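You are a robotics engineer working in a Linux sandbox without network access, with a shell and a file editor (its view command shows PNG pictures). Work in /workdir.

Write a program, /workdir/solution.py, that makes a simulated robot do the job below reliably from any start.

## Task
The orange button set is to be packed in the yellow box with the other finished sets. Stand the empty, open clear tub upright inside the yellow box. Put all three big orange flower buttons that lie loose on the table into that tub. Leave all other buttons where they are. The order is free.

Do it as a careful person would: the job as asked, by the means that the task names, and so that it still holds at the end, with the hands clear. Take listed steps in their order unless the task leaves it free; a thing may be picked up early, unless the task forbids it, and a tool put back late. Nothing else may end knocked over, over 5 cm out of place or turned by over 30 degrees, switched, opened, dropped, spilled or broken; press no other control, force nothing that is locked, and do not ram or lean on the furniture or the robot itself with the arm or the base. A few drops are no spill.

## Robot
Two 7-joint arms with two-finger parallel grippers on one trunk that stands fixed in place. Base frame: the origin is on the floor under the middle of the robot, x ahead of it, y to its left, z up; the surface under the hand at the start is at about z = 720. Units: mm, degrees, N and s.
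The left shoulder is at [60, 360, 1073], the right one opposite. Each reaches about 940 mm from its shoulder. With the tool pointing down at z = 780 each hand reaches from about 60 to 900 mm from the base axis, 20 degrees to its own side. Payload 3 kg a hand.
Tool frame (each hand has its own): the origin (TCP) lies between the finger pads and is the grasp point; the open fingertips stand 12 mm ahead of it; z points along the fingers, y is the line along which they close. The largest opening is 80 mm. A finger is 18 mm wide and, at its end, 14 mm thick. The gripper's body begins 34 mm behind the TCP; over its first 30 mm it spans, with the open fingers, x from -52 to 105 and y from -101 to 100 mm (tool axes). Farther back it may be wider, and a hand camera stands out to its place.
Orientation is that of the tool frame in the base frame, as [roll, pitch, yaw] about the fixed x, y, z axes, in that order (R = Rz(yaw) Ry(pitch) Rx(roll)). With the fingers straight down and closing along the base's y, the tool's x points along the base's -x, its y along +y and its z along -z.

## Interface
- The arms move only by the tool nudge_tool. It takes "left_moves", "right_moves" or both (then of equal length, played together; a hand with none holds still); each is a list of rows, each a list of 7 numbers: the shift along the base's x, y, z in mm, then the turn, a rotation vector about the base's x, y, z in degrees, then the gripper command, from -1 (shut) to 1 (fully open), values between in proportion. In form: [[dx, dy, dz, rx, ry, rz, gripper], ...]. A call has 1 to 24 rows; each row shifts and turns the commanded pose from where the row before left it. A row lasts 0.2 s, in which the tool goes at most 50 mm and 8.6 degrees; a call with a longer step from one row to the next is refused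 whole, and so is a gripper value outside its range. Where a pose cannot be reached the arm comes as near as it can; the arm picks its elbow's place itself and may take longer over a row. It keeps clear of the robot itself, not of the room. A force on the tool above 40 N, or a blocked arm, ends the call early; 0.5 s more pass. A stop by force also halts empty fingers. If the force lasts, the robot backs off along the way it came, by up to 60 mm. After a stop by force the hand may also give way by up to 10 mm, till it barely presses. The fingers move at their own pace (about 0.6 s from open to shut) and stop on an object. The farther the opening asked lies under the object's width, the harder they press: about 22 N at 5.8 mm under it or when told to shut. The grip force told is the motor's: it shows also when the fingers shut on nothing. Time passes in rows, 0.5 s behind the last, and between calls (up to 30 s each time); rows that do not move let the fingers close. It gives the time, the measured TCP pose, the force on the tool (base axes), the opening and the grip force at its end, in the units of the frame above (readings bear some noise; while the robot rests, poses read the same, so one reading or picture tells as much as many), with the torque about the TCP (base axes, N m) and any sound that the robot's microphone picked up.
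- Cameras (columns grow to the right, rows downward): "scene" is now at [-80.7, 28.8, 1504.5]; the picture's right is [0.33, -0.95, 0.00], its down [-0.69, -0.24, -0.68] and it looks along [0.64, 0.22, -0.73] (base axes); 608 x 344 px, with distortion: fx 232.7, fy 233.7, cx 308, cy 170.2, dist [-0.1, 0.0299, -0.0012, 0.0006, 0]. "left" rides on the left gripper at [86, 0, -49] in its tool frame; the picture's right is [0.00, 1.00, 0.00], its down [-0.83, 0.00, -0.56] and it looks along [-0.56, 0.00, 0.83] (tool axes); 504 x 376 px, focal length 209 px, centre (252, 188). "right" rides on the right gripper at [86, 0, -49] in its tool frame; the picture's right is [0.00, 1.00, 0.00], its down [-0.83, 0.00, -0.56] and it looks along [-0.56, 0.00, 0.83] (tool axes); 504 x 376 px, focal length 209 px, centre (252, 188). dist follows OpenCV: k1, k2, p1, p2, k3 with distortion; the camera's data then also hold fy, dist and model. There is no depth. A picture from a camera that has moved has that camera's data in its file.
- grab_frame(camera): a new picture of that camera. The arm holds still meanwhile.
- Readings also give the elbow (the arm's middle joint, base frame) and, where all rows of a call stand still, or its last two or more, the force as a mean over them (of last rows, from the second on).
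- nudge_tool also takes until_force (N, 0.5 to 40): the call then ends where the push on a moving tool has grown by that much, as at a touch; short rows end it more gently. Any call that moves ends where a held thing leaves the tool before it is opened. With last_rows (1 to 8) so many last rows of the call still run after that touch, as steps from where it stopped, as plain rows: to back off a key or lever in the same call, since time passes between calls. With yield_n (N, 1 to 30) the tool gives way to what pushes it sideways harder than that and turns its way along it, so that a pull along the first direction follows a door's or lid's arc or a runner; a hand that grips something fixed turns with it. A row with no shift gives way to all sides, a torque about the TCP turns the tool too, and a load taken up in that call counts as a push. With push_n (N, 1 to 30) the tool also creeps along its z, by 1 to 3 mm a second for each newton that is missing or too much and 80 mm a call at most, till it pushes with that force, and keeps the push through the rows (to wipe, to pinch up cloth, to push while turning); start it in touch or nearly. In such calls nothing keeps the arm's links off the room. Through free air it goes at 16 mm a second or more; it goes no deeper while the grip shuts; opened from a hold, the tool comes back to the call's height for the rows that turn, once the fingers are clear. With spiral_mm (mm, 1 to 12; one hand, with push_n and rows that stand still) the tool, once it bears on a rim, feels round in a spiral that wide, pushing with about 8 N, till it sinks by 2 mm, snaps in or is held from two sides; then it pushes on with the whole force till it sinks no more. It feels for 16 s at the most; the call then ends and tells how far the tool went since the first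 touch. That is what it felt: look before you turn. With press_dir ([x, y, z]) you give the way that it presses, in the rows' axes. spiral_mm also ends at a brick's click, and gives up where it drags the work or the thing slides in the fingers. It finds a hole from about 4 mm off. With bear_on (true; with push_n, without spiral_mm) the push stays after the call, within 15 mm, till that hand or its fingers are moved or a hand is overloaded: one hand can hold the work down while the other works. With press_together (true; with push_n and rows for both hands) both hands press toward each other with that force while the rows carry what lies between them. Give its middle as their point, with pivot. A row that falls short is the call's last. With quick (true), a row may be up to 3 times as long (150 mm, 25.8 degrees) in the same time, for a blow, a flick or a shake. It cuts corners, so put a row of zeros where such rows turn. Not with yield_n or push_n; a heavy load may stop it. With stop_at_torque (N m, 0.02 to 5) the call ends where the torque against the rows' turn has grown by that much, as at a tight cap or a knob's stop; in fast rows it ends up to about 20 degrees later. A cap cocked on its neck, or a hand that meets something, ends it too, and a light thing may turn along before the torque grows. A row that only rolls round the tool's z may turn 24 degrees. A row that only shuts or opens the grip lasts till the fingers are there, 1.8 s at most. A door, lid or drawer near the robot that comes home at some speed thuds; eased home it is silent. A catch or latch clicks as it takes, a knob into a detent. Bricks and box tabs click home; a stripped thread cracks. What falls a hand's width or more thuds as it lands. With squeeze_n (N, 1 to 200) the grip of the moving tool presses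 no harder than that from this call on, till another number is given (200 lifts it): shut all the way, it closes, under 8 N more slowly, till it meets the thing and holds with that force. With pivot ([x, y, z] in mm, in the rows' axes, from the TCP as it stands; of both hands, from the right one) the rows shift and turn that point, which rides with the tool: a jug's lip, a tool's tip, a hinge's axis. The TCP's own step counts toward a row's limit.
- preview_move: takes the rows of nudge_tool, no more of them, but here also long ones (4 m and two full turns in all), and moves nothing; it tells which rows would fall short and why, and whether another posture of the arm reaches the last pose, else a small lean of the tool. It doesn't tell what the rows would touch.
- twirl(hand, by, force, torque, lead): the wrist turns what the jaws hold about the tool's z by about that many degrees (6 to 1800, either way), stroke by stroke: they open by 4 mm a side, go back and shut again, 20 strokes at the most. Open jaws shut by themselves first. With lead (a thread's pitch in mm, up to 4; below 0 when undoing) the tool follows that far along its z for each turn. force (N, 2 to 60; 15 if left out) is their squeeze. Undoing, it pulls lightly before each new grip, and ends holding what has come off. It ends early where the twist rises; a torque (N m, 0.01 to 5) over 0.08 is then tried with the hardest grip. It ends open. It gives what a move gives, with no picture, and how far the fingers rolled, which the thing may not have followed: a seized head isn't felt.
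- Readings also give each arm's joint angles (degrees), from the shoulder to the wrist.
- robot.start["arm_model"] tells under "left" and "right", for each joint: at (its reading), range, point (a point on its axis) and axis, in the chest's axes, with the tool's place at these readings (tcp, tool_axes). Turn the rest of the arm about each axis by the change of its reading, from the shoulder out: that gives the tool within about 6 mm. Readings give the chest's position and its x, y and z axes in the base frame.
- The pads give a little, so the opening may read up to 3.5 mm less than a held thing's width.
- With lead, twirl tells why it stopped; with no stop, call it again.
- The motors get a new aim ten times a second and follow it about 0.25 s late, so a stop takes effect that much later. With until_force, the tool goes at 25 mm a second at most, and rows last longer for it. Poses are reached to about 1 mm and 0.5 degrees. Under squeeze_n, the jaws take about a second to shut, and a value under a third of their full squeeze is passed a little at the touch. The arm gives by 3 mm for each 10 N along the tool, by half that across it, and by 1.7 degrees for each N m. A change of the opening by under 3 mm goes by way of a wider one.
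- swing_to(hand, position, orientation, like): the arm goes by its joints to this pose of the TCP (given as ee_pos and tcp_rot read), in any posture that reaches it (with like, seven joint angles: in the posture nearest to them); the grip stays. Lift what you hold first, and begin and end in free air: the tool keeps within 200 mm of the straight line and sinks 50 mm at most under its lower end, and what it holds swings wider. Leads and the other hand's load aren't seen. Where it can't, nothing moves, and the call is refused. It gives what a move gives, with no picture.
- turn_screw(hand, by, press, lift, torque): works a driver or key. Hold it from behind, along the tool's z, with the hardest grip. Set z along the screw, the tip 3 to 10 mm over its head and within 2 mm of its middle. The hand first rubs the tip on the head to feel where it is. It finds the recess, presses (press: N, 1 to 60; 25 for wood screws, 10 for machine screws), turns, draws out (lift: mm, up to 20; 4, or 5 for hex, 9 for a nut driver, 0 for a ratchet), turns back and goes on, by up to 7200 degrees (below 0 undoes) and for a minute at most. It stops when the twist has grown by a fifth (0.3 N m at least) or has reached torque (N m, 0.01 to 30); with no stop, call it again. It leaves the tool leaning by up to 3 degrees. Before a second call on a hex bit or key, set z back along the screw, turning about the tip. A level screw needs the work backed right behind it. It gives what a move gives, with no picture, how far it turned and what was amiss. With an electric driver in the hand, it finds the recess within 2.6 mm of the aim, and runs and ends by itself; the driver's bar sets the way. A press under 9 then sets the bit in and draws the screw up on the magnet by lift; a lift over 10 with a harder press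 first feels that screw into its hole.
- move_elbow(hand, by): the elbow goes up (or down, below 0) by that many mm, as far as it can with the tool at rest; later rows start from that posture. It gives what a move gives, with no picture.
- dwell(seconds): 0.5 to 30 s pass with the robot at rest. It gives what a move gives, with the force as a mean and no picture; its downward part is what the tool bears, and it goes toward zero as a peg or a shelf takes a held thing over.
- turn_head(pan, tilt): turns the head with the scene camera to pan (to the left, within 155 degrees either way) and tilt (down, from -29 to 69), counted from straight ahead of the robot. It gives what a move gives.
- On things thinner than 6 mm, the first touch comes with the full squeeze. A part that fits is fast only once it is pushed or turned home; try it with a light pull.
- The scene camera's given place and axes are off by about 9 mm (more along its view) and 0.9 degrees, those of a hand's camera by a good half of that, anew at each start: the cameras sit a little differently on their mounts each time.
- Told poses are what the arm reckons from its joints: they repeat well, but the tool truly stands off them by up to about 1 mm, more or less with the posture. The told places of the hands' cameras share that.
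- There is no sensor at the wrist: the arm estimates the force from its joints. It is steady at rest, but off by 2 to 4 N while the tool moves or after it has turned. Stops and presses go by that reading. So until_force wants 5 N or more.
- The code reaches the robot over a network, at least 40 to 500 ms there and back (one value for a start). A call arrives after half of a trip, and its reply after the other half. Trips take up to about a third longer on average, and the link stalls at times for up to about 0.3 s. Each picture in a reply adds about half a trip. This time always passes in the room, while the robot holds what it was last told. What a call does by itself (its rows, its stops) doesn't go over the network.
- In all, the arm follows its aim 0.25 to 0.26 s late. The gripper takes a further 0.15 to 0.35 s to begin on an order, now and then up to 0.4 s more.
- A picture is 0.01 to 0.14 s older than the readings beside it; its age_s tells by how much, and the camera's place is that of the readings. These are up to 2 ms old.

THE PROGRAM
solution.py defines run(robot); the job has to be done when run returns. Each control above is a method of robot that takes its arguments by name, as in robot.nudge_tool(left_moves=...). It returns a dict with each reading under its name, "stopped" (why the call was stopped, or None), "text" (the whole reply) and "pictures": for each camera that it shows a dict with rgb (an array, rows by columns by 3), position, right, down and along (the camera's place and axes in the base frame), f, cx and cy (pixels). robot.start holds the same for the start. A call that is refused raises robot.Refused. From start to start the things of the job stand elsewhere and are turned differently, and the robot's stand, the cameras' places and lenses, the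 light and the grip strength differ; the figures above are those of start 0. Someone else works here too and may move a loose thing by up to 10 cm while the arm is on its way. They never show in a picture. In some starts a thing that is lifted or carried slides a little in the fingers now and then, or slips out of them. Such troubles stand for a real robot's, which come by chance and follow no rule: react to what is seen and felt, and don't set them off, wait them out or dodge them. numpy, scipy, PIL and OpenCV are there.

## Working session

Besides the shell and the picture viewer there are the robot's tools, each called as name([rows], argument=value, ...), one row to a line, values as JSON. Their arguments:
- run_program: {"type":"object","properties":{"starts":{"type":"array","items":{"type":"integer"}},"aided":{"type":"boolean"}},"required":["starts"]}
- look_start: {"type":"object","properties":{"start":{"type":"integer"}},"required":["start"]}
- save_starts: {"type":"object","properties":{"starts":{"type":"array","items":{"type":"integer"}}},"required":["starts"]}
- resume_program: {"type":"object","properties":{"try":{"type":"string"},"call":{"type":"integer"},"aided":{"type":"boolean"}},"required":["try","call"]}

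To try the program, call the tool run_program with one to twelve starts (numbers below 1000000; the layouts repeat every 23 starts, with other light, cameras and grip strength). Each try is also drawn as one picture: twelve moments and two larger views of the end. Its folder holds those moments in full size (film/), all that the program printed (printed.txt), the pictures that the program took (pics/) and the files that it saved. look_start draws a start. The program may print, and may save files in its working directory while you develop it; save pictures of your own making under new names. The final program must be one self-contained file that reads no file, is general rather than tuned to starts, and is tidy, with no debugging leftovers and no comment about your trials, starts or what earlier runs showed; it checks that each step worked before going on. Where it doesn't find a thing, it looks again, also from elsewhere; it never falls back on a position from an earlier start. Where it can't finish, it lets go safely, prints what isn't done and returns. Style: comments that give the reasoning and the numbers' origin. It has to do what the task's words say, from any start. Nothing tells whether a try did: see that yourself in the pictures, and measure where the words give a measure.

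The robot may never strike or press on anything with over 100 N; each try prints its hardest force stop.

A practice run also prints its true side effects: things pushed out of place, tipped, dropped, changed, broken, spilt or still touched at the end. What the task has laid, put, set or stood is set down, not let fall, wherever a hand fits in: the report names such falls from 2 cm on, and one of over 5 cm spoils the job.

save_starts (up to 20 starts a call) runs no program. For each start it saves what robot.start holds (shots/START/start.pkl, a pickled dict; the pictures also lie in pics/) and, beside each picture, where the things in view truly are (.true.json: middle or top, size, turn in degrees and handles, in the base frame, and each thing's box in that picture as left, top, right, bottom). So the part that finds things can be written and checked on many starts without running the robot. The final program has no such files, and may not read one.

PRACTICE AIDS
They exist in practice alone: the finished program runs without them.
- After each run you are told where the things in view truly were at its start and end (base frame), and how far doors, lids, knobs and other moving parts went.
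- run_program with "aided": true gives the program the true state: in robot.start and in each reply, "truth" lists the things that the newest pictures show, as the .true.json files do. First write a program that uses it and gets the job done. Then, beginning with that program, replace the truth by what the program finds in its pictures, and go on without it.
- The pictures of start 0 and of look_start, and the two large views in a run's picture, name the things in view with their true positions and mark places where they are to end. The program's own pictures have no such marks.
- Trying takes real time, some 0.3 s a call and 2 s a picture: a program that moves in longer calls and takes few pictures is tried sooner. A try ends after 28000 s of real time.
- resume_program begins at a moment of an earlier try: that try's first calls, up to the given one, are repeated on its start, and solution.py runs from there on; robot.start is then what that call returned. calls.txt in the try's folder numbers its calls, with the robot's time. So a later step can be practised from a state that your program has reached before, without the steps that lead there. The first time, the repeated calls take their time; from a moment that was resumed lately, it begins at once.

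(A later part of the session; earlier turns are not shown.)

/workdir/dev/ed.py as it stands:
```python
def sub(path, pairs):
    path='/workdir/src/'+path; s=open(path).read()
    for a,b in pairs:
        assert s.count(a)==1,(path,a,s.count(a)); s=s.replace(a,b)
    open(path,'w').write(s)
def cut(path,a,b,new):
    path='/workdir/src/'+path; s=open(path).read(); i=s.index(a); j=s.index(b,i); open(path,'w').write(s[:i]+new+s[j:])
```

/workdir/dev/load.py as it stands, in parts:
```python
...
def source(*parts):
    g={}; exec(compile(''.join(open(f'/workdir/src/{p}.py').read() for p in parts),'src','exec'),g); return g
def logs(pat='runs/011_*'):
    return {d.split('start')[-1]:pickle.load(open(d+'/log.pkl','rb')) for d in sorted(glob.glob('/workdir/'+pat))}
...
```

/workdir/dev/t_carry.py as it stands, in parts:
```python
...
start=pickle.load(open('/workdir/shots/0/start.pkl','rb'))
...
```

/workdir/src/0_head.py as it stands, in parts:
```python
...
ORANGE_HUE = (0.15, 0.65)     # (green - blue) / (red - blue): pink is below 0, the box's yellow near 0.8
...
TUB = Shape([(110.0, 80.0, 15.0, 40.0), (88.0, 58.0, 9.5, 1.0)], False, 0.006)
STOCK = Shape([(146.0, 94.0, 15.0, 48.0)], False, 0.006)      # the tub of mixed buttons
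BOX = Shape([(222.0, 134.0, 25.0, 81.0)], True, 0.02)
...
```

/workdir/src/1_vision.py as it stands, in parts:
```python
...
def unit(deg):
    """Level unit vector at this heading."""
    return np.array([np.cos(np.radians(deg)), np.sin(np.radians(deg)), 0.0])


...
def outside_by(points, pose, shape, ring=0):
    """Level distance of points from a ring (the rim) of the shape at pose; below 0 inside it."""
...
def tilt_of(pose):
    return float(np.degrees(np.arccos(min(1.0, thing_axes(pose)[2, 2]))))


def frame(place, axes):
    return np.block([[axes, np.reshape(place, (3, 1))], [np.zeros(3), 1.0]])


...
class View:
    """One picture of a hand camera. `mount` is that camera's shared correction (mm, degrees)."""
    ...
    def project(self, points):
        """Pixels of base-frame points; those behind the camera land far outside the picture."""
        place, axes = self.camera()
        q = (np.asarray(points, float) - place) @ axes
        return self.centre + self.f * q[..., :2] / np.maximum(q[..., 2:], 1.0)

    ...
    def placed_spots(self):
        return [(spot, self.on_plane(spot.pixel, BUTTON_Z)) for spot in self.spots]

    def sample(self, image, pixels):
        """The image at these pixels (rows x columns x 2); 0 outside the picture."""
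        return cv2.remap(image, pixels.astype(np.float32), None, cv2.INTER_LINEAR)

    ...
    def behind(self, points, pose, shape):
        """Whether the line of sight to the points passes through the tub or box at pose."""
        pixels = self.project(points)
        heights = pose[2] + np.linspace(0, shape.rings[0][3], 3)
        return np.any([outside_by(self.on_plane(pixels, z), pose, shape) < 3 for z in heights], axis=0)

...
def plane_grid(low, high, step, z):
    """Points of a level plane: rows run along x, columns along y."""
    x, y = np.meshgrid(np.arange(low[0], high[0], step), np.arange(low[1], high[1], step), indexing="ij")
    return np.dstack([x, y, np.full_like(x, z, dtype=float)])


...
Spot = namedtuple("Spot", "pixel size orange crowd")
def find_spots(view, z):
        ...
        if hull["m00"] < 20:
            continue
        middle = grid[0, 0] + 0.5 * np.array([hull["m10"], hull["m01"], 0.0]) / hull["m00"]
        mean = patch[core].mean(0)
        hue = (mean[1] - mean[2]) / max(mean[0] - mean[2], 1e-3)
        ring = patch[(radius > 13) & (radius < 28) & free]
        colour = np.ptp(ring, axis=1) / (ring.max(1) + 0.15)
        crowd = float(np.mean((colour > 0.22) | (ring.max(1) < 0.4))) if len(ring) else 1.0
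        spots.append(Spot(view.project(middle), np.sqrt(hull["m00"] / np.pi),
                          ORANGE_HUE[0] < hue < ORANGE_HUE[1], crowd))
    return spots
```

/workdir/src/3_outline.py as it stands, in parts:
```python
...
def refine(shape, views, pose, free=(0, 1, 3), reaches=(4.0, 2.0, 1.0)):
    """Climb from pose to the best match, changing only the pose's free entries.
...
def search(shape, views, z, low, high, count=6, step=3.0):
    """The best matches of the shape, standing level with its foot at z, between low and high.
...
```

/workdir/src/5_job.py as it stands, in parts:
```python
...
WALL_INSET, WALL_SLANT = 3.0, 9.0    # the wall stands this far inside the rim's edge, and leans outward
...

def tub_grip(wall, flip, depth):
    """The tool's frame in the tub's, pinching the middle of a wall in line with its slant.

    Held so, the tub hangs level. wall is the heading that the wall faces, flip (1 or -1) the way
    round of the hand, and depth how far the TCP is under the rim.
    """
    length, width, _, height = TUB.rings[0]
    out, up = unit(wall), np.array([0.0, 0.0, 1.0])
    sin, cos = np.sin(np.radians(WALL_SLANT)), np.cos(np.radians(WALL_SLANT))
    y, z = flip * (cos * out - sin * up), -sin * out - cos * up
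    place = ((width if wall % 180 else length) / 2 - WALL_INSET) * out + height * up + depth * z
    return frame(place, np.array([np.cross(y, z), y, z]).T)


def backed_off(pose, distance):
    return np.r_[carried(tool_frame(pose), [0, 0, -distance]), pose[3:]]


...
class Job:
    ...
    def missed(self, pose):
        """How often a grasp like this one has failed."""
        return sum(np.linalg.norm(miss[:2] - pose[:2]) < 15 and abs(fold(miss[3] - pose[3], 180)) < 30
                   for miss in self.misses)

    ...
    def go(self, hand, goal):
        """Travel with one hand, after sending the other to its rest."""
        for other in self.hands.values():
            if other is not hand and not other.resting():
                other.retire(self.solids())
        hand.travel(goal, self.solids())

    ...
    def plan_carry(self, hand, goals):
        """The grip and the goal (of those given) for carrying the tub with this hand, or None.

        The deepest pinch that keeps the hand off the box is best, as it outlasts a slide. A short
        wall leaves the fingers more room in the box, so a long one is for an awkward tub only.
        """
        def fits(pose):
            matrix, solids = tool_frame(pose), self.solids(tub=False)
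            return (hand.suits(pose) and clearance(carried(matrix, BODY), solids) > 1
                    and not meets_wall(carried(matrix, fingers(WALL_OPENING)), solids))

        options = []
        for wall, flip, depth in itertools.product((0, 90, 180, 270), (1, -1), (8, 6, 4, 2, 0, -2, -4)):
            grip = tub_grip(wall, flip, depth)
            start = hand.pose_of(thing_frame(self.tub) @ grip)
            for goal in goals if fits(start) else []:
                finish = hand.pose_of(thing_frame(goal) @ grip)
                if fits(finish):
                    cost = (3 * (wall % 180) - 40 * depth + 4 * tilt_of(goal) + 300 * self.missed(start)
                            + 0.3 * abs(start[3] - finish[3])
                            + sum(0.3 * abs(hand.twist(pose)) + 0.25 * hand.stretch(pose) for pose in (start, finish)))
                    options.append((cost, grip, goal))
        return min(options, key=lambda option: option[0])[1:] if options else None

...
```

View /workdir/runs/023_start4/film.png

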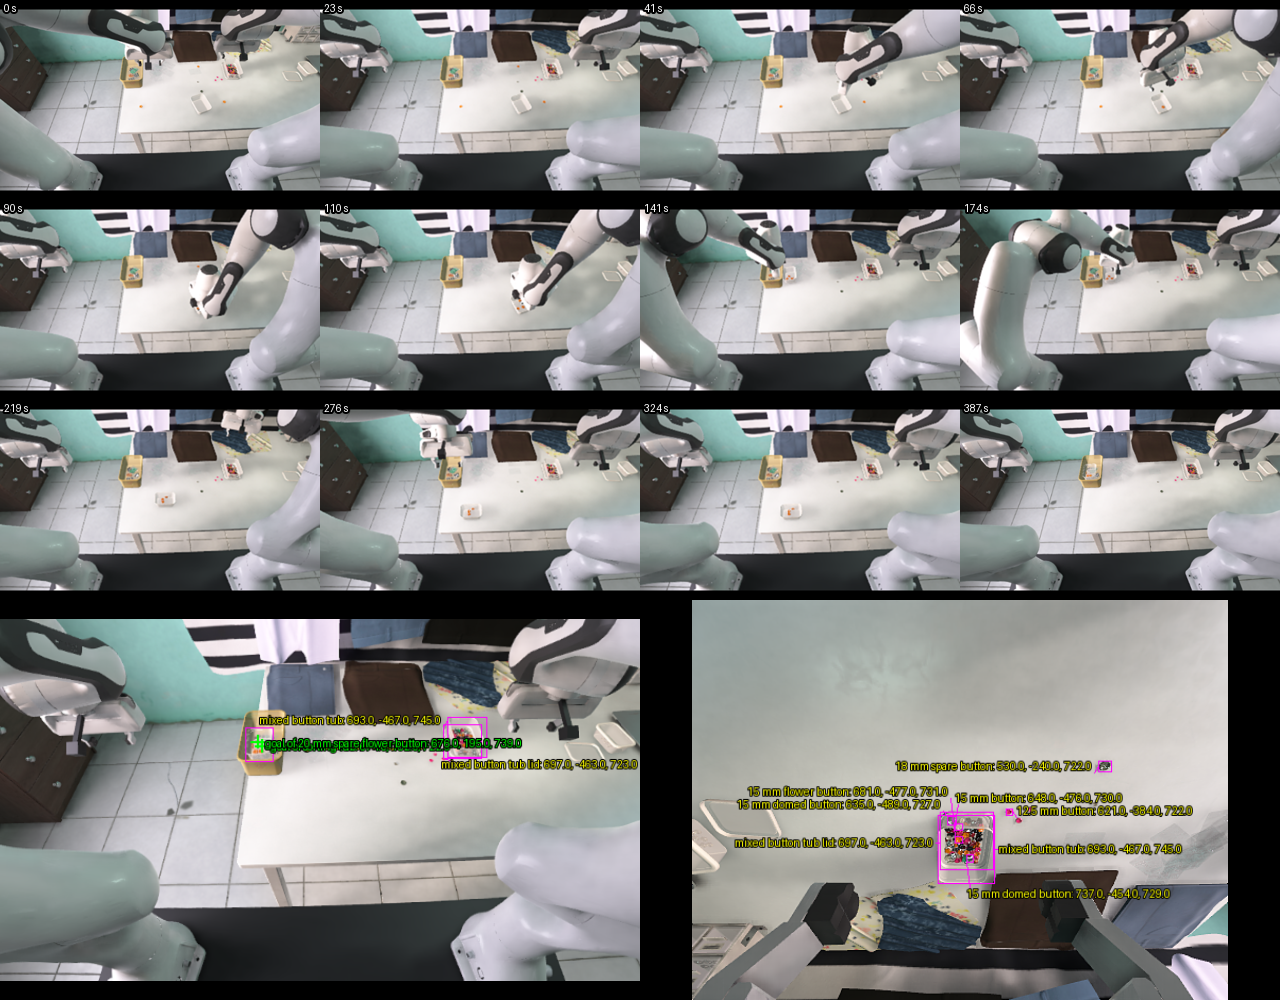

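```bash
cd /workdir; cat dev/show.py; sed -n 161,163p runs/023_start4/notes.txt | cut -c1-330;  for r in 16 18 12; do echo == $r; grep -n -E "^ *[0-9.]+ (>|<|!|  look [0-9]+ inspect)" runs/023_start$r/notes.txt | sed 's/\.0\([],]\)/\1/g; s/  */ /g' | cut -c1-200 | awk '/practice drop/{f=1} f' | grep -v -E "plan_pick|> (free|survey|inspect)" | head -32; done
```

```text
import sys, pickle, numpy as np
from PIL import Image
# show.py out cols scale run:idx ...
out, cols, scale = sys.argv[1], int(sys.argv[2]), float(sys.argv[3]); ims=[]; C={}
for a in sys.argv[4:]:
    r,i=a.split(':')
    if r not in C: C[r]=pickle.load(open(f'/workdir/runs/{r}/log.pkl','rb'))
    im=Image.fromarray(np.asarray(C[r][int(i)]['pic']['rgb'],np.uint8)); ims.append(im.resize((int(im.width*scale),int(im.height*scale)),Image.LANCZOS))
w,h=ims[0].size; M=Image.new('RGB',(w*cols,h*((len(ims)+cols-1)//cols)))
for k,im in enumerate(ims): M.paste(im,(k%cols*w,k//cols*h))
M.save(out)
 194.5       left [490.3 -49.4 855.5 -43.3  20.3   0.1] w 79.9 q [32 36 14 99 -8 67  5]  
 194.5   look 28 inspect_tub left T tub [([460.0, -18.0, 740.0], -90.0, 0, [720.0, 760.0])] B [[489.0, -27.0, 731.0], [479.0, -4.0, 724.0], [460.0, -5.0, 724.0]]
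 194.5 < see_tub True [460.6 -18.  720.  270.5  -0.   -0. ] tilt 0.0 [0.91, 0.91, 0.91]
== 16
153: 184.9 ! stand_tub_in_box practice drop
169: 209.4 look 32 inspect_tub left T tub [([617, 203, 754], 7, 8, [727, 781])] B [[608, 213, 739], [607, 183, 735], [629, 205, 738]]
171: 210.9 look 33 inspect_tub left T tub [([617, 203, 754], 7, 8, [727, 781])] B [[608, 213, 739], [607, 183, 735], [629, 205, 738]]
172: 210.9 < see_box True [618.4 204.5 720. 2.8 0. 0. ] [([618, 204, 761], 3, 0, [720, 802])]
173: 210.9 < see_tub True [617.1 206.5 737.4 7.3 0. 9. ] tilt 9.0 [0.5, 0.49, 0.49, 'box', 0.56, 0.56, 0.56, 0.39]
174: 210.9 < inspect_tub True packed 3 [ 8. -15. -0.]
175: 210.9 < survey box [618.4 204.5 720. 2.8 0. 0. ] stock [ 591.1 -416.2 720. -3.7 0. 0. ] loose [] up [-0. 0.2 -1. ]
176: 210.9 > stand_tub_in_box
177: 210.9 < plan_carry None
178: 210.9 > shift_tub
179: 210.9 < plan_carry None
180: 210.9 < plan_carry None
181: 210.9 ! shift_tub no hand can take hold of the tub
182: 210.9 ! stand_tub_in_box no hand can take hold of the tub
198: 238.1 look 38 inspect_tub left T tub [([617, 203, 754], 7, 8, [727, 781])] B [[608, 213, 739], [607, 183, 735], [629, 205, 738]]
200: 239.6 look 39 inspect_tub left T tub [([617, 203, 754], 7, 8, [727, 781])] B [[608, 213, 739], [607, 183, 735], [629, 205, 738]]
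201: 239.6 < see_box True [618.3 204.9 720. 2.8 0. 0. ] [([618, 204, 761], 3, 0, [720, 802])]
202: 239.6 < see_tub True [616.9 206.9 737.8 7.3 -0.1 9.6] tilt 9.6 [0.5, 0.5, 0.49, 'box', 0.56, 0.56, 0.56, 0.4]
203: 239.6 < inspect_tub True packed 3 [ 8. -15. -0.]
204: 239.6 < survey box [618.3 204.9 720. 2.8 0. 0. ] stock [ 592.1 -416.1 720. -3.7 0. 0. ] loose [ 775.1 -451.5] up [-0. 0.2 -1. ]
206: 239.6 > shift_tub
207: 239.6 < plan_carry None
208: 239.6 < plan_carry None
209: 239.6 ! shift_tub no hand can take hold of the tub
225: 266.0 look 44 inspect_tub left T tub [([617, 203, 754], 7, 8, [727, 781])] B [[608, 213, 739], [607, 183, 735], [629, 205, 738]]
227: 267.5 look 45 inspect_tub left T tub [([617, 203, 754], 7, 8, [727, 781])] B [[608, 213, 739], [607, 183, 735], [629, 205, 738]]
228: 267.5 < see_box True [618.5 204.7 720. 2.8 0. 0. ] [([618, 204, 761], 3, 0, [720, 802])]
229: 267.5 < see_tub True [617. 206.7 738. 7. -0. 9.8] tilt 9.9 [0.51, 0.5, 0.49, 'box', 0.56, 0.56, 0.39, 0.39]
230: 267.5 < inspect_tub True packed 2 [ 8. -15. -0.]
231: 267.5 < survey box [618.5 204.7 720. 2.8 0. 0. ] stock [ 591.2 -416.7 720. -2.7 0. 0. ] loose [ 775.2 -451. ] up [-0. 0.2 -1. ]
233: 267.5 > shift_tub
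234: 267.5 < plan_carry None
== 18
148: 196.7 ! stand_tub_in_box practice drop
164: 223.9 look 31 inspect_tub left T tub [([631, 126, 764], -10, 65, [714, 814])] B []
166: 226.8 look 32 inspect_tub left T tub [([631, 126, 764], -10, 65, [714, 814])] B []
167: 226.8 < see_tub False None tilt False [0.38, 0.32, 0.29]
168: 226.8 < inspect_tub False packed 3 [ 8. -15. -0.]
171: 232.3 look 33 inspect_tub left T tub [([631, 126, 764], -10, 65, [714, 814])] B [[596, 139, 735], [615, 134, 732], [601, 127, 735]]
173: 234.3 look 34 inspect_tub left T tub [([631, 126, 764], -10, 65, [714, 814])] B [[596, 139, 735], [615, 134, 732], [601, 127, 735]]
174: 234.3 < see_box True [668.2 154.6 720. 3. 0. 0. ] [([668, 154, 761], 3, 0, [720, 802])]
175: 234.3 < see_tub False None tilt False [0.37, 0.36, 'box', 0.46, 0.46, 0.43, 0.39]
176: 234.3 < inspect_tub False packed 3 [ 8. -15. -0.]
179: 241.1 look 35 inspect_tub left T tub [([631, 126, 764], -10, 65, [714, 814])] B []
181: 244.0 look 36 inspect_tub left T tub [([631, 126, 764], -10, 65, [714, 814])] B [[596, 139, 735], [601, 127, 735]]
182: 244.0 < see_tub False None tilt False [0.37, 0.35, 0.32]
183: 244.0 < inspect_tub False packed 3 [ 8. -15. -0.]
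186: 247.5 look 37 inspect_tub left T tub [([631, 126, 764], -10, 65, [714, 814])] B [[596, 139, 735], [615, 134, 732], [601, 127, 735]]
188: 250.4 look 38 inspect_tub left T tub [([631, 126, 764], -10, 65, [714, 814])] B [[596, 139, 735], [615, 134, 732], [601, 127, 735]]
189: 250.4 < see_tub False None tilt False [0.31, 0.27, 0.26]
190: 250.4 < inspect_tub False packed 3 [ 8. -15. -0.]
193: 254.0 look 39 inspect_tub left T tub [([631, 126, 764], -10, 65, [714, 814])] B [[596, 139, 735], [615, 134, 732]]
195: 257.0 look 40 inspect_tub left T tub [([631, 126, 764], -10, 65, [714, 814])] B [[596, 139, 735], [615, 134, 732], [601, 127, 735]]
196: 257.0 < see_tub False None tilt False [0.4, 0.33, 0.31]
197: 257.0 < inspect_tub False packed 3 [ 8. -15. -0.]
198: 257.0 ! survey the clear tub was not found standing
225: 302.3 look 51 inspect_tub left T tub [([631, 126, 764], -10, 65, [714, 814])] B [[596, 139, 735], [615, 134, 732], [601, 127, 735]]
227: 304.3 look 52 inspect_tub left T tub [([631, 126, 764], -10, 65, [714, 814])] B [[596, 139, 735], [615, 134, 732], [601, 127, 735]]
228: 304.3 < see_box True [668.3 154.5 720. 3. 0. 0. ] [([668, 154, 761], 3, 0, [720, 802])]
229: 304.3 < see_tub False None tilt False [0.36, 0.35, 'box', 0.45, 0.45, 0.43, 0.4]
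230: 304.3 < inspect_tub False packed 3 [ 8. -15. -0.]
233: 311.4 look 53 inspect_tub left T tub [([631, 126, 764], -10, 65, [714, 814])] B []
235: 314.3 look 54 inspect_tub left T tub [([631, 126, 764], -10, 65, [714, 814])] B []
236: 314.3 < see_tub False None tilt False [0.38, 0.31, 0.29]
237: 314.3 < inspect_tub False packed 3 [ 8. -15. -0.]
== 12
143: 180.4 ! stand_tub_in_box practice drop
159: 205.7 look 31 inspect_tub left T tub [([649, 139, 752], 3, 11, [722, 782])] B [[636, 121, 731]]
161: 208.6 look 32 inspect_tub left T tub [([649, 139, 752], 3, 11, [722, 782])] B [[636, 121, 731]]
162: 208.6 < see_tub False None tilt False [0.39, 0.31, 0.3]
163: 208.6 < inspect_tub False packed 3 [ 8. 15. -0.]
166: 213.6 look 33 inspect_tub left T tub [([649, 139, 752], 3, 11, [722, 782])] B [[626, 136, 733], [657, 136, 735], [636, 121, 731]]
168: 215.6 look 34 inspect_tub left T tub [([649, 139, 752], 3, 11, [722, 782])] B [[626, 136, 733], [657, 136, 735], [636, 121, 731]]
169: 215.6 < see_box True [668.2 154. 720. 3.2 0. 0. ] [([668, 154, 761], 3, 0, [720, 802])]
170: 215.6 < see_tub True [649.2 142.7 735.6 3.6 -2.9 12.4] tilt 12.7 [0.54, 0.38, 'box', 0.71, 0.71, 0.57, 0.5]
171: 215.6 < inspect_tub True packed 3 [ 8. 15. -0.]
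172: 215.6 < survey box [668.2 154. 720. 3.2 0. 0. ] stock [ 641.5 -466.2 720. -3. 0. 0. ] loose [] up [ 0. 0.2 -1. ]
173: 215.6 > stand_tub_in_box
174: 215.6 < plan_carry None
175: 215.6 > shift_tub
176: 215.6 < plan_carry (array([ 0. , 36.1, 34.1]), array([ 500., -140., 720., 0., 0., 0.]))
177: 215.6 > pick_tub
180: 223.4 < see_tub True [649. 142.8 734.8 3.2 -2.3 11.3] tilt 11.5 ['box', 0.71, 0.51, 0.5, 0.38]
187: 235.3 < check_grip (Fit(pose=array([ 498.8, -140. , 733.6, -0. , -0.1, 1.1]), score=0.7570296375158148), array([ 499.9, -140. , 740.1, 0.2, 0.2, -0.1]))
188: 235.3 > let_go_of_tub
197: 251.0 look 37 inspect_tub right T tub [([500, -143, 740], 0, 0, [720, 760])] B [[474, -147, 724], [507, -157, 724], [485, -164, 724]]
198: 251.0 < see_tub True [ 499.5 -143.4 720. -0.4 0. 0. ] tilt 0.0 [0.83, 0.83, 0.83]
199: 251.0 < inspect_tub True packed 3 [-8. 15. 0.]
200: 251.0 > stand_tub_in_box
201: 251.0 < plan_carry (array([-50.7, 0. , 32.1]), array([667.5, 167. , 741.5, 3.2, 3. , 0. ]))
202: 251.0 > pick_tub
206: 259.8 < see_tub True [ 499.8 -145.3 720. -0.2 0. 0. ] tilt 0.0 [0.78, 0.78, 0.78]
213: 270.9 < check_grip (Fit(pose=array([665.1, 172.1, 821.6, 3.4, 4.3, -0.3]), score=0.7821465839607535), array([668.1, 167.2, 818.7, 3.4, 2.5, 0.1]))
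214: 270.9 < box_is_there False
215: 270.9 ! stand_tub_in_box the box is no longer where it was seen
219: 275.1 < check_grip (Fit(pose=array([458.1, -56.3, 740.9, 1.5, 2.7, -2.9]), score=0.66823033958121), array([459.7, -60. , 740.4, 3.4, 0.3, -0.4]))
220: 275.1 > let_go_of_tub
239: 308.1 look 45 inspect_tub right T tub [([461, -58, 740], 3, 0, [720, 760])] B [[435, -64, 724], [469, -71, 724], [447, -80, 724]]
```

```bash
cd /workdir; grep -n -E "look [0-9]+ stand_tub|box_is_there" runs/023_start*/notes.txt | cut -c1-150; cat dev/load.py; cat dev/t_box.py; cd dev; python3 - <<'E'
from load import *
np.set_printoptions(suppress=True, precision=2)
g=source('0_head','1_vision','2_calib','3_outline','4_hand','5_job'); globals().update(g)
L=pickle.load(open('/workdir/runs/023_start16/log.pkl','rb'))
for i,e in enumerate(L):
    if e['tag']=='take_views' and 33<i<46:
        v=View(e['pic'],e['mount'],e['width'])
        for s,p in v.placed_spots():
            if s.orange and p[0]>700: print(i,s,p)
E
```

```text
runs/023_start12/notes.txt:212: 270.9   look 39 stand_tub_in_box left T tub [([670.0, 169.0, 837.0], 3.0, 4, [814.0, 861.0])] B [[643.0, 163.0, 823.0]
runs/023_start12/notes.txt:214: 270.9 < box_is_there False
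runs/023_start12/notes.txt:257: 330.0   look 48 stand_tub_in_box left T tub [([669.0, 165.0, 838.0], 2.0, 4, [815.0, 862.0])] B [[643.0, 159.0, 824.0]
runs/023_start12/notes.txt:259: 330.0 < box_is_there True
runs/023_start14/notes.txt:177: 200.3   look 30 stand_tub_in_box left T tub [([648.0, 109.0, 838.0], 3.0, 4, [814.0, 862.0])] B [[653.0, 95.0, 821.0],
runs/023_start14/notes.txt:179: 200.3 < box_is_there True
runs/023_start21/notes.txt:150: 185.4   look 27 stand_tub_in_box left T tub [([665.0, 166.0, 839.0], 3.0, 5, [813.0, 864.0])] B [[676.0, 167.0, 823.0]
runs/023_start21/notes.txt:152: 185.4 < box_is_there True
runs/023_start4/notes.txt:292: 362.6   look 64 stand_tub_in_box left T tub [([677.0, 195.0, 838.0], -1.0, 4, [813.0, 862.0])] B [[684.0, 223.0, 828.0]
runs/023_start4/notes.txt:294: 362.6 < box_is_there True
import glob, pickle, numpy as np
def source(*parts):
    g={}; exec(compile(''.join(open(f'/workdir/src/{p}.py').read() for p in parts),'src','exec'),g); return g
def logs(pat='runs/011_*'):
    return {d.split('start')[-1]:pickle.load(open(d+'/log.pkl','rb')) for d in sorted(glob.glob('/workdir/'+pat))}
def truths(L,name):
    return np.unique([t['centre']+[t['yaw']] for e in L for t in e[3] if t['name'].startswith(name) and 'centre' in t],axis=0)
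from load import *
np.set_printoptions(suppress=True, precision=1)
g=source('0_head','1_vision','2_calib','3_outline'); globals().update(g)
for r,L in logs('runs/015_*').items():
    for i,e in enumerate(L):
        if e['tag']!='stand_tub_in_box': continue
        v=View(e['pic'],e['mount'],e['width'])
        t=[t for t in e['truth'] if t['name']=='yellow box' and 'centre' in t][0]
        p=np.r_[t['centre'][:2],720,t['yaw']+90,0,0]
        for sh in (BOX, BOX._replace(yellow=False, faintest=0.006)):
            print(r,i,p[[0,1,3]],'refine',[(f.pose[[0,1,3]],round(f.score,2)) for f in [refine(sh,[v],p)]],'search',[(f.pose[[0,1,3]],round(f.score,2)) for f in search(sh,[v],720,p[:2]-130,p[:2]+130,count=3)])
            rng=np.random.default_rng(0); s=[]
            for k in range(30):
                d=rng.normal(size=2); d*=rng.uniform(15,100)/np.linalg.norm(d); q=p.copy(); q[:2]+=d
                f=refine(sh,[v],q); 
                if np.linalg.norm(f.pose[:2]-p[:2])>6: s.append(f.score)
            print('   wrong max',np.sort(s)[-4:].round(2).tolist())
34 Spot(pixel=array([279.81, 301.93]), size=np.float64(22.60985796530283), orange=np.True_, crowd=0.1344559585492228) [700.07 189.1  722.  ]
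37 Spot(pixel=array([153.03, 234.52]), size=np.float64(20.733487436782298), orange=np.True_, crowd=0.12259835315645014) [ 775.11 -451.52  722.  ]
43 Spot(pixel=array([154.36, 234.81]), size=np.float64(20.40853953793583), orange=np.True_, crowd=0.11736304549675024) [ 775.18 -451.    722.  ]
```

```bash
cd /workdir/dev; python3 show.py a.png 2 1.3 023_start16:37 023_start12:39 023_start12:48 023_start4:28; python3 - <<'E'
from load import *
np.set_printoptions(suppress=True, precision=1)
g=source('0_head','1_vision','2_calib','3_outline','4_hand','5_job'); globals().update(g)
for r in ('017','023','02[012]'):
  for s,L in logs(f'runs/{r}_*').items():
    for i,e in enumerate(L):
        if e['tag']!='stand_tub_in_box': continue
        v=View(e['pic'],e['mount'],e['width'])
        t=[t for t in e['truth'] if t['name']=='yellow box' and 'centre' in t][0]
        p=np.r_[t['centre'][:2],720,t['yaw']+90,0,0]
        f=refine(BOX,[v],p); b=search(BOX,[v],720,p[:2]-130,p[:2]+130,count=2)
        print(r,s,i,(f.pose-p)[[0,1,3]],round(f.score,2),[((x.pose-p)[[0,1,3]],round(x.score,2)) for x in b])
E
```

```text
017 0 25 [ 1.  -2.2  1.8] 0.64 [(array([ 1. , -2.2,  1.8]), 0.64), (array([37.7,  1.8,  2.4]), 0.36)]
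017 1 20 [ 0.6 -2.9  2.2] 0.61 [(array([ 0.6, -2.9,  2.2]), 0.61), (array([-0.4, 20.2, -3. ]), 0.44)]
017 10 19 [ 1.  -1.8  2.4] 0.56 [(array([ 0.2,  4.9, -2.2]), 0.52), (array([ 120.5, -115.7,    9.7]), 0.38)]
017 2 37 [ 0.8 -2.4  2.4] 0.62 [(array([ 0.5,  4.9, -3.6]), 0.53), (array([33.2,  5.7, -4.4]), 0.35)]
017 22 37 [ 0.6 -2.3  2.2] 0.62 [(array([ 0.6, -2.2,  2.4]), 0.62), (array([31.2,  5.7, -4.2]), 0.34)]
017 3 19 [ 1.  -1.4 -0.2] 0.85 [(array([   1. ,   -1.4, -180.2]), 0.85), (array([  58.5,    2.4, -180.4]), 0.48)]
017 5 19 [1.2 0.  0.2] 0.83 [(array([   1.2,    0. , -179.8]), 0.83), (array([  66.2,    8.4, -179.6]), 0.5)]
017 8 19 [ 1.2 -2.1  2.4] 0.61 [(array([ 0.7,  5.5, -3.4]), 0.51), (array([68.8,  5. ,  4.6]), 0.34)]
023 12 39 [ 0.6 -5.6  0.6] 0.54 [(array([ 0.6, -5.6,  0.6]), 0.54), (array([38.3,  0. ,  3.5]), 0.37)]
023 12 48 [0.4 0.4 0. ] 0.52 [(array([ 2.8,  3.8, -2.7]), 0.41), (array([35. ,  4.9, -3. ]), 0.32)]
023 14 30 [1.8 1.  0. ] 0.78 [(array([   1.8,    1. , -180. ]), 0.78), (array([  34.4,    2.8, -180.2]), 0.5)]
023 21 27 [ 0.  -2.7 -2.2] 0.61 [(array([ 0.1, -2.8, -2.3]), 0.61), (array([-0.1,  5.8,  3.8]), 0.5)]
023 4 64 [ 2.4 -3.5  3.1] 0.48 [(array([2.3, 0.1, 0.5]), 0.59), (array([ 0.8, 41. ,  5.1]), 0.34)]Traceback (most recent call last):
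  File "<stdin>", line 5, in <module>
  File "/workdir/dev/load.py", line 5, in logs
    return {d.split('start')[-1]:pickle.load(open(d+'/log.pkl','rb')) for d in sorted(glob.glob('/workdir/'+pat))}
                                             ~~~~^^^^^^^^^^^^^^^^^^^
FileNotFoundError: [Errno 2] No such file or directory: '/workdir/runs/020_start0/log.pkl'
```

View /workdir/dev/a.png

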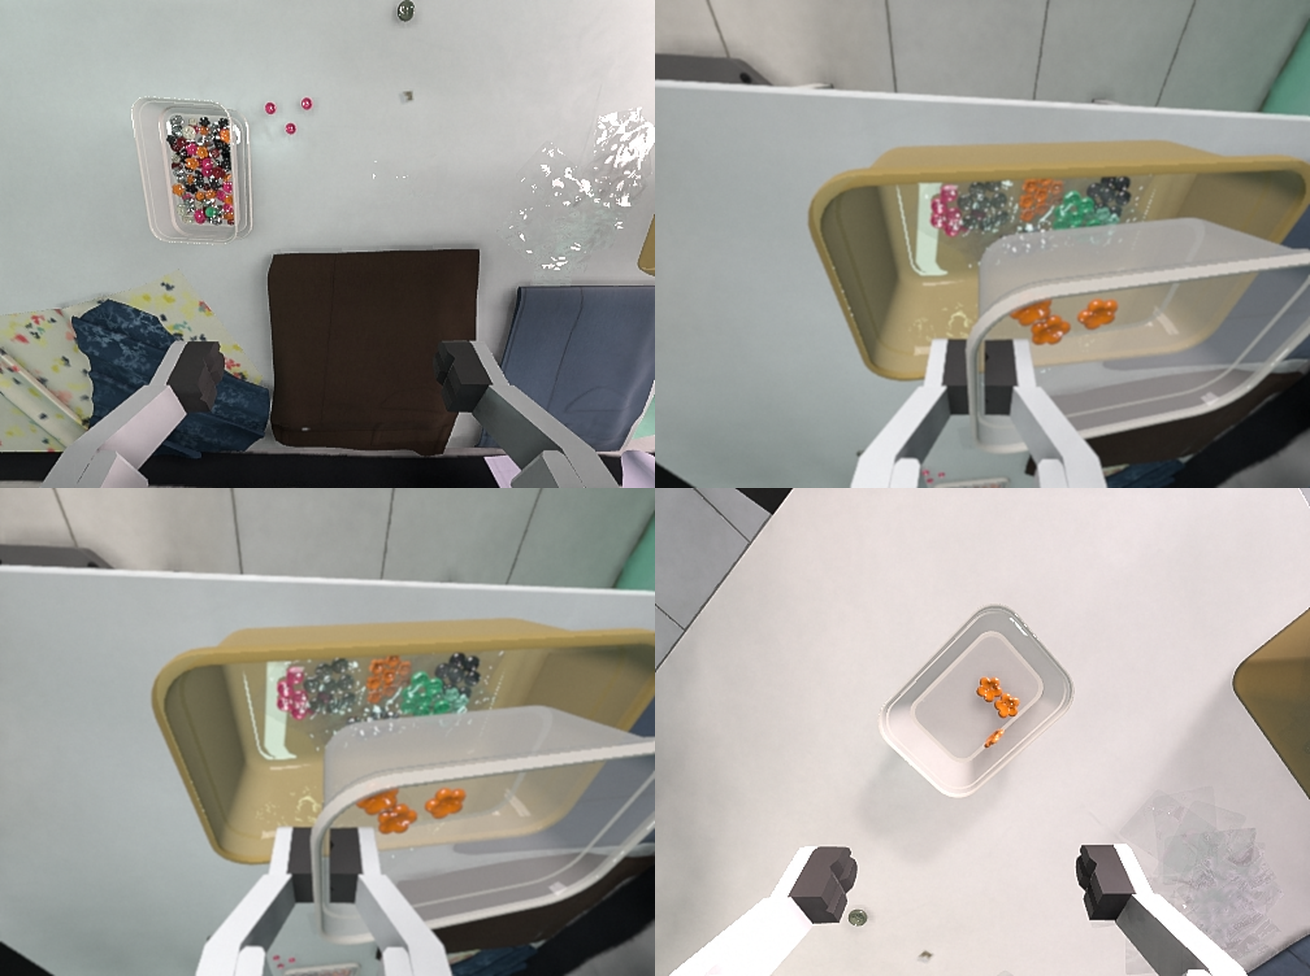

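```bash
cd /workdir/dev; cat > t_false.py <<'E'
from load import *
import os
np.set_printoptions(suppress=True, precision=2, linewidth=160)
g=source('0_head','1_vision','2_calib','3_outline','4_hand','5_job'); globals().update(g)
from multiprocessing import Pool
def one(d):
    L=pickle.load(open(d+'/log.pkl','rb')); out=[]
    if not L or not isinstance(L[0],dict): return out
    allt=[t for e in L for t in (e['truth'] or [])]
    B=np.array([t['centre'] for t in allt if t['name'].startswith('20 mm') and 'centre' in t and t['centre'][2]<724] or [[0,0,0]])
    def pose(n):
        t=[t for t in allt if t['name']==n and 'centre' in t]
        return np.r_[t[0]['centre'][:2],720,t[0]['yaw']+90,0,0] if t else None
    sol=[(p,s) for p,s in ((pose('yellow box'),BOX),(pose('mixed button tub'),STOCK)) if p is not None]
    for i,e in enumerate(L):
        if e['tag'] not in('take_views','pick_button','calibrate_cameras'): continue
        v=View(e['pic'],e['mount'],e['width'])
        T=[np.r_[t['centre'][:2],720,t['yaw']+90,0,0] for t in e['truth'] or [] if t['name']=='sorting tub' and 'centre' in t]
        for s,p in v.placed_spots():
            if not s.orange or s.crowd>.7 or not 10<s.size<24 or any(v.behind(p,*x) for x in sol) or any(outside_by(p,t,TUB)<25 for t in T): continue
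            grid=plane_grid(p-7,p+7,.5,722); patch=v.sample(v.rgb,v.project(grid))[np.linalg.norm(grid-p,axis=2)<6]
            sat=np.percentile((patch[:,0]-patch[:,2])/(patch[:,0]+.15),70)
            real=np.linalg.norm(B[:,:2]-p[:2],axis=1).min()<8
            out.append((d[-12:],i,real,s.size,s.crowd,sat,p[0],p[1],np.linalg.norm(p-v.told_place)))
    return out
D=[d for d in sorted(glob.glob('/workdir/runs/0[12]*')) if os.path.exists(d+'/log.pkl') and int(d.split('/')[-1][:3])>=14]
R=sum(Pool(4).map(one,D),[])
A=np.array([r[3:] for r in R if r[2]]); print(len(A)); print(np.percentile(A[:,[0,1,2,5]],[0,.5,2,10,50,90,98,99.5,100],axis=0))
for r in [r for r in R if not r[2]][:50]: print(r[:2],np.array(r[3:]))
E
time python3 t_false.py
```

```text
677
[[ 13.16   0.     0.34 123.64]
 [ 13.5    0.     0.38 132.94]
 [ 14.46   0.     0.5  144.95]
 [ 15.23   0.     0.61 146.62]
 [ 16.42   0.     0.72 386.13]
 [ 17.38   0.     0.78 516.44]
 [ 18.1    0.07   0.81 581.91]
 [ 18.75   0.09   0.82 654.34]
 [ 21.53   0.13   0.84 691.01]]
('/017_start10', 0) [  22.27    0.47    0.29  759.31 -388.96  761.31]
('s/017_start3', 3) [  11.73    0.35    0.57  596.02 -463.62  389.62]
('s/017_start3', 3) [  10.01    0.27    0.49  602.31 -442.98  380.29]
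('s/017_start3', 4) [  18.03    0.65    0.67  676.33 -483.86  348.96]
('s/017_start3', 5) [  11.78    0.38    0.61  595.66 -464.25  247.34]
('s/017_start3', 5) [  17.65    0.42    0.21  634.04 -500.03  273.82]
('s/017_start3', 5) [  14.37    0.67    0.58  647.85 -487.13  269.33]
('s/017_start3', 5) [  23.47    0.58    0.18  682.41 -463.51  267.95]
('s/017_start3', 6) [  20.64    0.08    0.33  620.18 -461.09  643.8 ]
('s/017_start3', 12) [  12.07    0.04    0.27  206.98 -195.79  196.42]
('/021_start13', 4) [  21.63    0.39    0.35  866.53 -443.12  500.45]
('/021_start13', 35) [  20.65    0.22    0.29  775.73 -453.16  349.03]
('/021_start13', 35) [  23.78    0.45    0.41  885.2  -418.21  401.37]
('/021_start13', 48) [  20.51    0.22    0.3   776.08 -453.22  349.5 ]
('/021_start13', 48) [  23.88    0.45    0.41  885.38 -418.42  401.84]
('/021_start13', 61) [  20.15    0.21    0.3   775.63 -453.15  348.89]
('/021_start13', 61) [  23.92    0.51    0.39  888.41 -416.92  403.06]
('/021_start13', 75) [  20.46    0.21    0.3   775.77 -453.21  348.82]
('/021_start13', 75) [  23.72    0.44    0.41  885.09 -418.45  400.95]
('/021_start16', 3) [  20.43    0.12    0.28  774.71 -452.13  433.72]
('/021_start16', 22) [  20.6     0.12    0.28  774.77 -451.4   433.26]
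('/021_start16', 26) [  20.6     0.13    0.28  775.07 -451.77  433.55]
('/021_start16', 29) [  20.65    0.23    0.31  775.55 -452.59  348.63]
('/021_start16', 29) [  23.73    0.46    0.41  884.86 -417.57  401.  ]
('/021_start16', 40) [  20.59    0.12    0.28  774.76 -451.36  433.3 ]
('/021_start16', 43) [  20.42    0.23    0.31  775.61 -452.67  349.01]
('/021_start16', 43) [  23.96    0.51    0.4   887.99 -416.15  403.18]
('/021_start16', 54) [  20.81    0.13    0.28  775.02 -451.7   433.2 ]
('/021_start16', 57) [  20.22    0.23    0.3   775.31 -452.54  349.09]
('/021_start16', 57) [  23.69    0.46    0.42  884.7  -417.89  401.21]
('/021_start16', 68) [  20.42    0.12    0.28  775.41 -451.61  434.02]
('/021_start16', 71) [  20.35    0.24    0.31  775.54 -452.74  348.82]
('/021_start16', 71) [  23.83    0.47    0.42  884.99 -417.87  401.15]
('/021_start16', 82) [  20.99    0.15    0.28  775.19 -451.68  433.7 ]
('/021_start16', 85) [  20.3     0.23    0.31  775.38 -452.76  349.36]
('/021_start16', 85) [  23.8     0.46    0.42  884.94 -417.85  401.91]
('/021_start17', 30) [  20.99    0.21    0.29  826.13 -501.88  381.33]
('/021_start17', 43) [  20.64    0.2     0.29  826.45 -501.55  381.48]
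('/021_start17', 56) [  20.93    0.21    0.29  826.04 -501.77  380.3 ]
('/021_start17', 71) [  21.13    0.2     0.29  826.31 -501.88  381.36]
('/021_start18', 33) [  20.88    0.19    0.28  825.7  -502.7   381.52]
('/021_start18', 48) [  21.08    0.19    0.28  825.96 -503.02  381.37]
('/021_start18', 87) [  21.01    0.2     0.29  825.87 -502.99  381.18]
('/023_start14', 6) [  21.19    0.14    0.34  594.23 -396.73  593.48]
('/023_start16', 3) [  20.56    0.11    0.28  775.18 -451.71  434.32]
('/023_start16', 17) [  18.92    0.16    0.3   776.15 -453.69  144.89]
('/023_start16', 17) [  19.19    0.1     0.37  784.78 -446.25  149.65]
('/023_start16', 21) [  20.85    0.13    0.28  774.82 -451.65  433.53]
('/023_start16', 37) [  20.73    0.12    0.28  775.11 -451.52  433.66]
('/023_start16', 43) [  20.41    0.12    0.28  775.18 -451.    434.09]
real	0m23.107s
user	0m43.595s
sys	0m0.839s
```

```bash
cd /workdir/dev; sed -i 's/sat=np.percentile((patch\[:,0\]-patch\[:,2\])\/(patch\[:,0\]+.15),70)/sat=np.percentile((patch[:,0]-patch[:,2])\/(patch[:,0]+.15),90)/; s/np.linalg.norm(grid-p,axis=2)<6/np.linalg.norm(grid-p,axis=2)<8/; s/plane_grid(p-7,p+7/plane_grid(p-8,p+8/' t_false.py; sed -i '$d' t_false.py; cat >> t_false.py <<'E'
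for r in sorted([r for r in R if r[2]],key=lambda r:r[5])[:22]: print('real',r[:2],np.array(r[3:]))
for r in sorted([r for r in R if not r[2] and 12<r[3]<21],key=lambda r:-r[5])[:14]: print('false',r[:2],np.array(r[3:]))
E
python3 t_false.py
```

```text
677
[[ 13.16   0.     0.39 123.64]
 [ 13.5    0.     0.41 132.94]
 [ 14.46   0.     0.52 144.95]
 [ 15.23   0.     0.64 146.62]
 [ 16.42   0.     0.74 386.13]
 [ 17.38   0.     0.8  516.44]
 [ 18.1    0.07   0.82 581.91]
 [ 18.75   0.09   0.84 654.34]
 [ 21.53   0.13   0.87 691.01]]
real ('s/023_start4', 6) [  15.25    0.      0.39  450.41 -357.44  603.59]
real ('s/021_start4', 6) [  15.41    0.      0.4   449.2  -356.99  602.31]
real ('/015_start14', 6) [  21.53    0.12    0.4   594.96 -389.64  586.29]
real ('s/017_start1', 2) [ 15.48   0.     0.4  377.74 167.97 569.94]
real ('s/015_start1', 12) [ 15.68   0.     0.42 378.11 168.06 569.15]
real ('s/017_start0', 15) [ 18.72   0.     0.44 407.    84.13 369.62]
real ('s/015_start1', 2) [ 15.22   0.     0.44 377.92 168.29 570.47]
real ('s/015_start1', 6) [  18.39    0.      0.46  440.99 -252.74  561.78]
real ('s/015_start9', 0) [ 15.59   0.     0.46 401.03  73.5  403.43]
real ('/023_start12', 6) [  18.4     0.      0.47  417.59 -158.79  447.12]
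real ('s/017_start1', 6) [  17.92    0.      0.49  440.53 -252.27  561.21]
real ('/021_start15', 6) [  18.18    0.      0.52  531.68 -256.61  592.38]
real ('s/021_start4', 2) [ 13.74   0.     0.52 433.9  121.46 540.82]
real ('s/015_start9', 12) [ 13.63   0.     0.52 401.82  73.56 507.4 ]
real ('s/015_start9', 2) [ 13.35   0.     0.53 401.23  73.57 507.27]
real ('s/015_start9', 2) [  15.96    0.      0.54  330.34 -211.6   401.07]
real ('s/015_start1', 10) [ 16.61   0.     0.54 377.06 168.28 399.81]
real ('/015_start14', 6) [  17.23    0.      0.54  574.36 -239.01  448.3 ]
real ('s/015_start1', 0) [ 16.38   0.     0.55 377.13 168.15 400.45]
real ('/023_start12', 2) [ 15.67   0.     0.55 421.8  140.18 552.6 ]
real ('/021_start17', 6) [  17.92    0.      0.55  354.99 -321.64  403.27]
real ('s/017_start1', 0) [ 16.29   0.     0.55 377.22 167.88 400.07]
false ('s/017_start3', 4) [  18.03    0.65    0.71  676.33 -483.86  348.96]
false ('s/017_start3', 5) [  14.37    0.67    0.68  647.85 -487.13  269.33]
false ('/023_start16', 17) [  19.19    0.1     0.49  784.78 -446.25  149.65]
false ('s/017_start3', 5) [  17.65    0.42    0.36  634.04 -500.03  273.82]
false ('/023_start16', 17) [  18.92    0.16    0.36  776.15 -453.69  144.89]
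false ('s/017_start3', 6) [  20.64    0.08    0.34  620.18 -461.09  643.8 ]
false ('/021_start16', 85) [  20.3     0.23    0.33  775.38 -452.76  349.36]
false ('/021_start16', 43) [  20.42    0.23    0.33  775.61 -452.67  349.01]
false ('/021_start16', 29) [  20.65    0.23    0.33  775.55 -452.59  348.63]
false ('/021_start16', 71) [  20.35    0.24    0.33  775.54 -452.74  348.82]
false ('/021_start16', 57) [  20.22    0.23    0.33  775.31 -452.54  349.09]
false ('/021_start13', 48) [  20.51    0.22    0.32  776.08 -453.22  349.5 ]
false ('/021_start13', 61) [  20.15    0.21    0.32  775.63 -453.15  348.89]
false ('/021_start13', 75) [  20.46    0.21    0.32  775.77 -453.21  348.82]
```

```bash
cd /workdir/dev; python3 - <<'E'
from ed import *
sub('1_vision.py',[("""        spots.append(Spot(view.project(middle), np.sqrt(hull["m00"] / np.pi),
                          ORANGE_HUE[0] < hue < ORANGE_HUE[1], crowd))
""","""        # A button's saturation is about 0.75, that of a blot on printed cloth under 0.5. Through the
        # tub's wall a button pales as much, but then it has bare table round it.
        vivid = np.percentile((red / (patch[..., 0] + 0.15))[radius < 8], 90) > 0.55
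        orange = ORANGE_HUE[0] < hue < ORANGE_HUE[1] and (vivid or crowd < 0.05)
        spots.append(Spot(view.project(middle), np.sqrt(hull["m00"] / np.pi), orange, crowd))
""")])
cut('5_job.py','def tub_grip','def backed_off','''def tub_grip(wall, flip, depth, lean):
    """The tool's frame in the tub's, pinching the middle of a wall in line with its slant.

    Held so, the tub hangs level. wall is the heading that the wall faces, flip (1 or -1) the way
    round of the hand, depth how far the TCP is under the rim, and lean a turn in the wall's plane.
    """
    length, width, _, height = TUB.rings[0]
    out, up = unit(wall), np.array([0.0, 0.0, 1.0])
    sin, cos = np.sin(np.radians(WALL_SLANT)), np.cos(np.radians(WALL_SLANT))
    y, z = flip * (cos * out - sin * up), -sin * out - cos * up
    place = ((width if wall % 180 else length) / 2 - WALL_INSET) * out + height * up + depth * z
    axes = np.array([np.cross(y, z), y, z]).T
    return frame(place, axes @ Rotation.from_euler("y", lean, degrees=True).as_matrix())


''')
sub('5_job.py',[("""        for wall, flip, depth in itertools.product((0, 90, 180, 270), (1, -1), (8, 6, 4, 2, 0, -2, -4)):
            grip = tub_grip(wall, flip, depth)
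""","""        for wall, flip, depth, lean in itertools.product((0, 90, 180, 270), (1, -1), range(8, -5, -2), (0, 8, -8)):
            grip = tub_grip(wall, flip, depth, lean)
"""),
("""cost = (3 * (wall % 180) - 40 * depth + 4 * tilt_of(goal) + 300 * self.missed(start)
                            + 0.3 * abs(start[3] - finish[3])
""","""cost = (3 * (wall % 180) - 40 * depth + 15 * abs(lean) + 4 * tilt_of(goal)
                            + 300 * self.missed(start) + 0.3 * abs(start[3] - finish[3])
""")])
E
cat >> t_carry.py <<'E'
go('16b',(618.4,204.5,2.8),(617.1,206.5,737.4,7.3,0,9)); go('16c',(618.4,204.5,2.8),(617.1,206.5,738,7.3,0,9.8)); go('12b',(668.2,154,3.2),(649.2,142.7,735.6,3.6,-2.9,12.4)); go('c',(668,154,3),(668,160,736,3,0,-8.5)); go('d',(668,154,3),(690,150,734,3,3,10))
E
python3 t_carry.py; python3 t_false.py | tail -20
```

```text
0 [50.7  0.  32.1] [641.1 184.  741.5 184.   -3.    0. ] start [ 361.1  -47.9  752.1 -171.     0.    -9. ] end [592.2 180.6 776.2 -86.    0.   -6. ] 0.5
3 [-50.7   0.   32.1] [590.9 157.  741.5   4.    3.    0. ] start [ 314.    84.5  752.1 -109.     0.    -9. ] end [542.  153.6 776.2 -86.    0.   -6. ] 0.3
8 [-50.7   0.   32.1] [717.3 167.  741.5   3.    3.    0. ] start [ 319.3 -134.3  752.1  -93.     0.    -9. ] end [668.4 164.4 776.2 -87.    0.   -6. ] 0.4
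9 [-50.7   0.   32.1] [667.3 117.  741.5   3.    3.    0. ] start [ 505.6 -182.1  752.1 -129.     0.    -9. ] end [618.4 114.4 776.2 -87.    0.   -6. ] 0.3
13 [-50.7   0.   32.1] [617.3 217.  741.5   3.    3.    0. ] start [ 211.8   28.   752.1 -117.    -0.    -9. ] end [568.4 214.4 776.2 -87.    0.   -6. ] 0.4
14 [50.7  0.  32.1] [645.7 111.  741.5 183.   -3.    0. ] start [ 300.2 -113.6  752.1 -201.     0.    -9. ] end [596.7 108.5 776.2 -87.    0.   -6. ] 0.4
beside None [array([ -0. , -36.7,  38. ]), array([ -0. , -36.7,  38. ])] 0.4
lean12 [52.6  0.  44. ] [667.3 167.  740.    3.    0.    0. ] start [705.3 137.6 780.4 -84.5   5.7   6.3] end [719.9 169.7 784.  -85.7  -7.9   9.1] 0.2
lean16 [-52.6   0.   44. ] [617.3 217.  740.    3.    0.    0. ] start [560.9 182.4 778.3 -88.    4.7  -8.4] end [564.8 214.2 784.  -88.3  -7.9  -9.1] 0.1
rim [50.7  0.  32.1] [667.3 167.  741.5 183.   -3.    0. ] start [ 562.5  104.5  835.1 -107.3    0.    -9. ] end [618.4 164.4 776.2 -87.    0.   -6. ] 0.6
inbox [-52.3   0.   42. ] [667.3 167.  740.    3.    0.    0. ] start [616.4 165.8 778.9 -87.   -2.   -8. ] end [615.1 164.2 782.  -87.    0.   -9. ] 0.1
inboxflip [-52.3   0.   42. ] [668.7 141.  740.    3.    0.    0. ] start [616.6 136.8 778.9 -87.    2.   -8. ] end [616.4 138.3 782.  -87.    0.   -9. ] 0.1
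inbox low [-51.7   0.   38. ] [667.3 167.  740.    3.    0.    0. ] start [654.3 154.3 774.7 -87.7   5.   -1. ] end [615.7 164.3 778.  -87.    0.   -9. ] 0.1
16b [-52.3   0.   42. ] [617.8 217.5 740.    2.8   0.    0. ] start [566.  193.3 778.9 -83.9   1.1  -8.9] end [565.5 214.9 782.  -88.5  -7.9  -9.1] 0.1
16c [-52.3   0.   42. ] [617.8 217.5 740.    2.8   0.    0. ] start [566.1 192.8 779.4 -83.9   1.9  -8.9] end [565.5 214.9 782.  -88.5  -7.9  -9.1] 0.1
12b [52.3  0.  42. ] [667.5 167.  740.    3.2   0.    0. ] start [699.8 136.9 779.2 -84.9   4.4   5.9] end [719.7 169.9 782.  -85.5  -7.9   9.1] 0.2
c [-52.3   0.   42. ] [667.3 167.  741.5   3.    3.    0. ] start [615.4 163.5 777.5 -85.8  -0.6  -8.9] end [617.3 164.4 786.2 -86.2   8.   -6.1] 0.1
d [-52.3   0.   42. ] [667.3 167.  740.    3.    0.    0. ] start [640.4 140.1 778.  -88.4   2.   -5.9] end [615.1 164.2 782.  -88.3  -7.9  -9.1] 0.1
real ('s/015_start1', 2) [ 15.22   0.     0.44 377.92 168.29 570.47]
real ('s/015_start1', 6) [  18.39    0.      0.46  440.99 -252.74  561.78]
real ('s/015_start9', 0) [ 15.59   0.     0.46 401.03  73.5  403.43]
real ('/023_start12', 6) [  18.4     0.      0.47  417.59 -158.79  447.12]
real ('s/017_start1', 6) [  17.92    0.      0.49  440.53 -252.27  561.21]
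real ('/021_start15', 6) [  18.18    0.      0.52  531.68 -256.61  592.38]
real ('s/021_start4', 2) [ 13.74   0.     0.52 433.9  121.46 540.82]
real ('s/015_start9', 12) [ 13.63   0.     0.52 401.82  73.56 507.4 ]
real ('s/015_start9', 2) [ 13.35   0.     0.53 401.23  73.57 507.27]
real ('s/015_start9', 2) [  15.96    0.      0.54  330.34 -211.6   401.07]
real ('s/015_start1', 10) [ 16.61   0.     0.54 377.06 168.28 399.81]
real ('/015_start14', 6) [  17.23    0.      0.54  574.36 -239.01  448.3 ]
real ('s/015_start1', 0) [ 16.38   0.     0.55 377.13 168.15 400.45]
real ('/023_start12', 2) [ 15.67   0.     0.55 421.8  140.18 552.6 ]
real ('/021_start17', 6) [  17.92    0.      0.55  354.99 -321.64  403.27]
real ('s/017_start1', 0) [ 16.29   0.     0.55 377.22 167.88 400.07]
real ('/021_start12', 6) [  17.99    0.      0.55  418.27 -159.06  447.42]
false ('s/017_start3', 4) [  18.03    0.65    0.71  676.33 -483.86  348.96]
false ('s/017_start3', 5) [  14.37    0.67    0.68  647.85 -487.13  269.33]
false ('s/017_start3', 12) [  12.07    0.04    0.28  206.98 -195.79  196.42]
```

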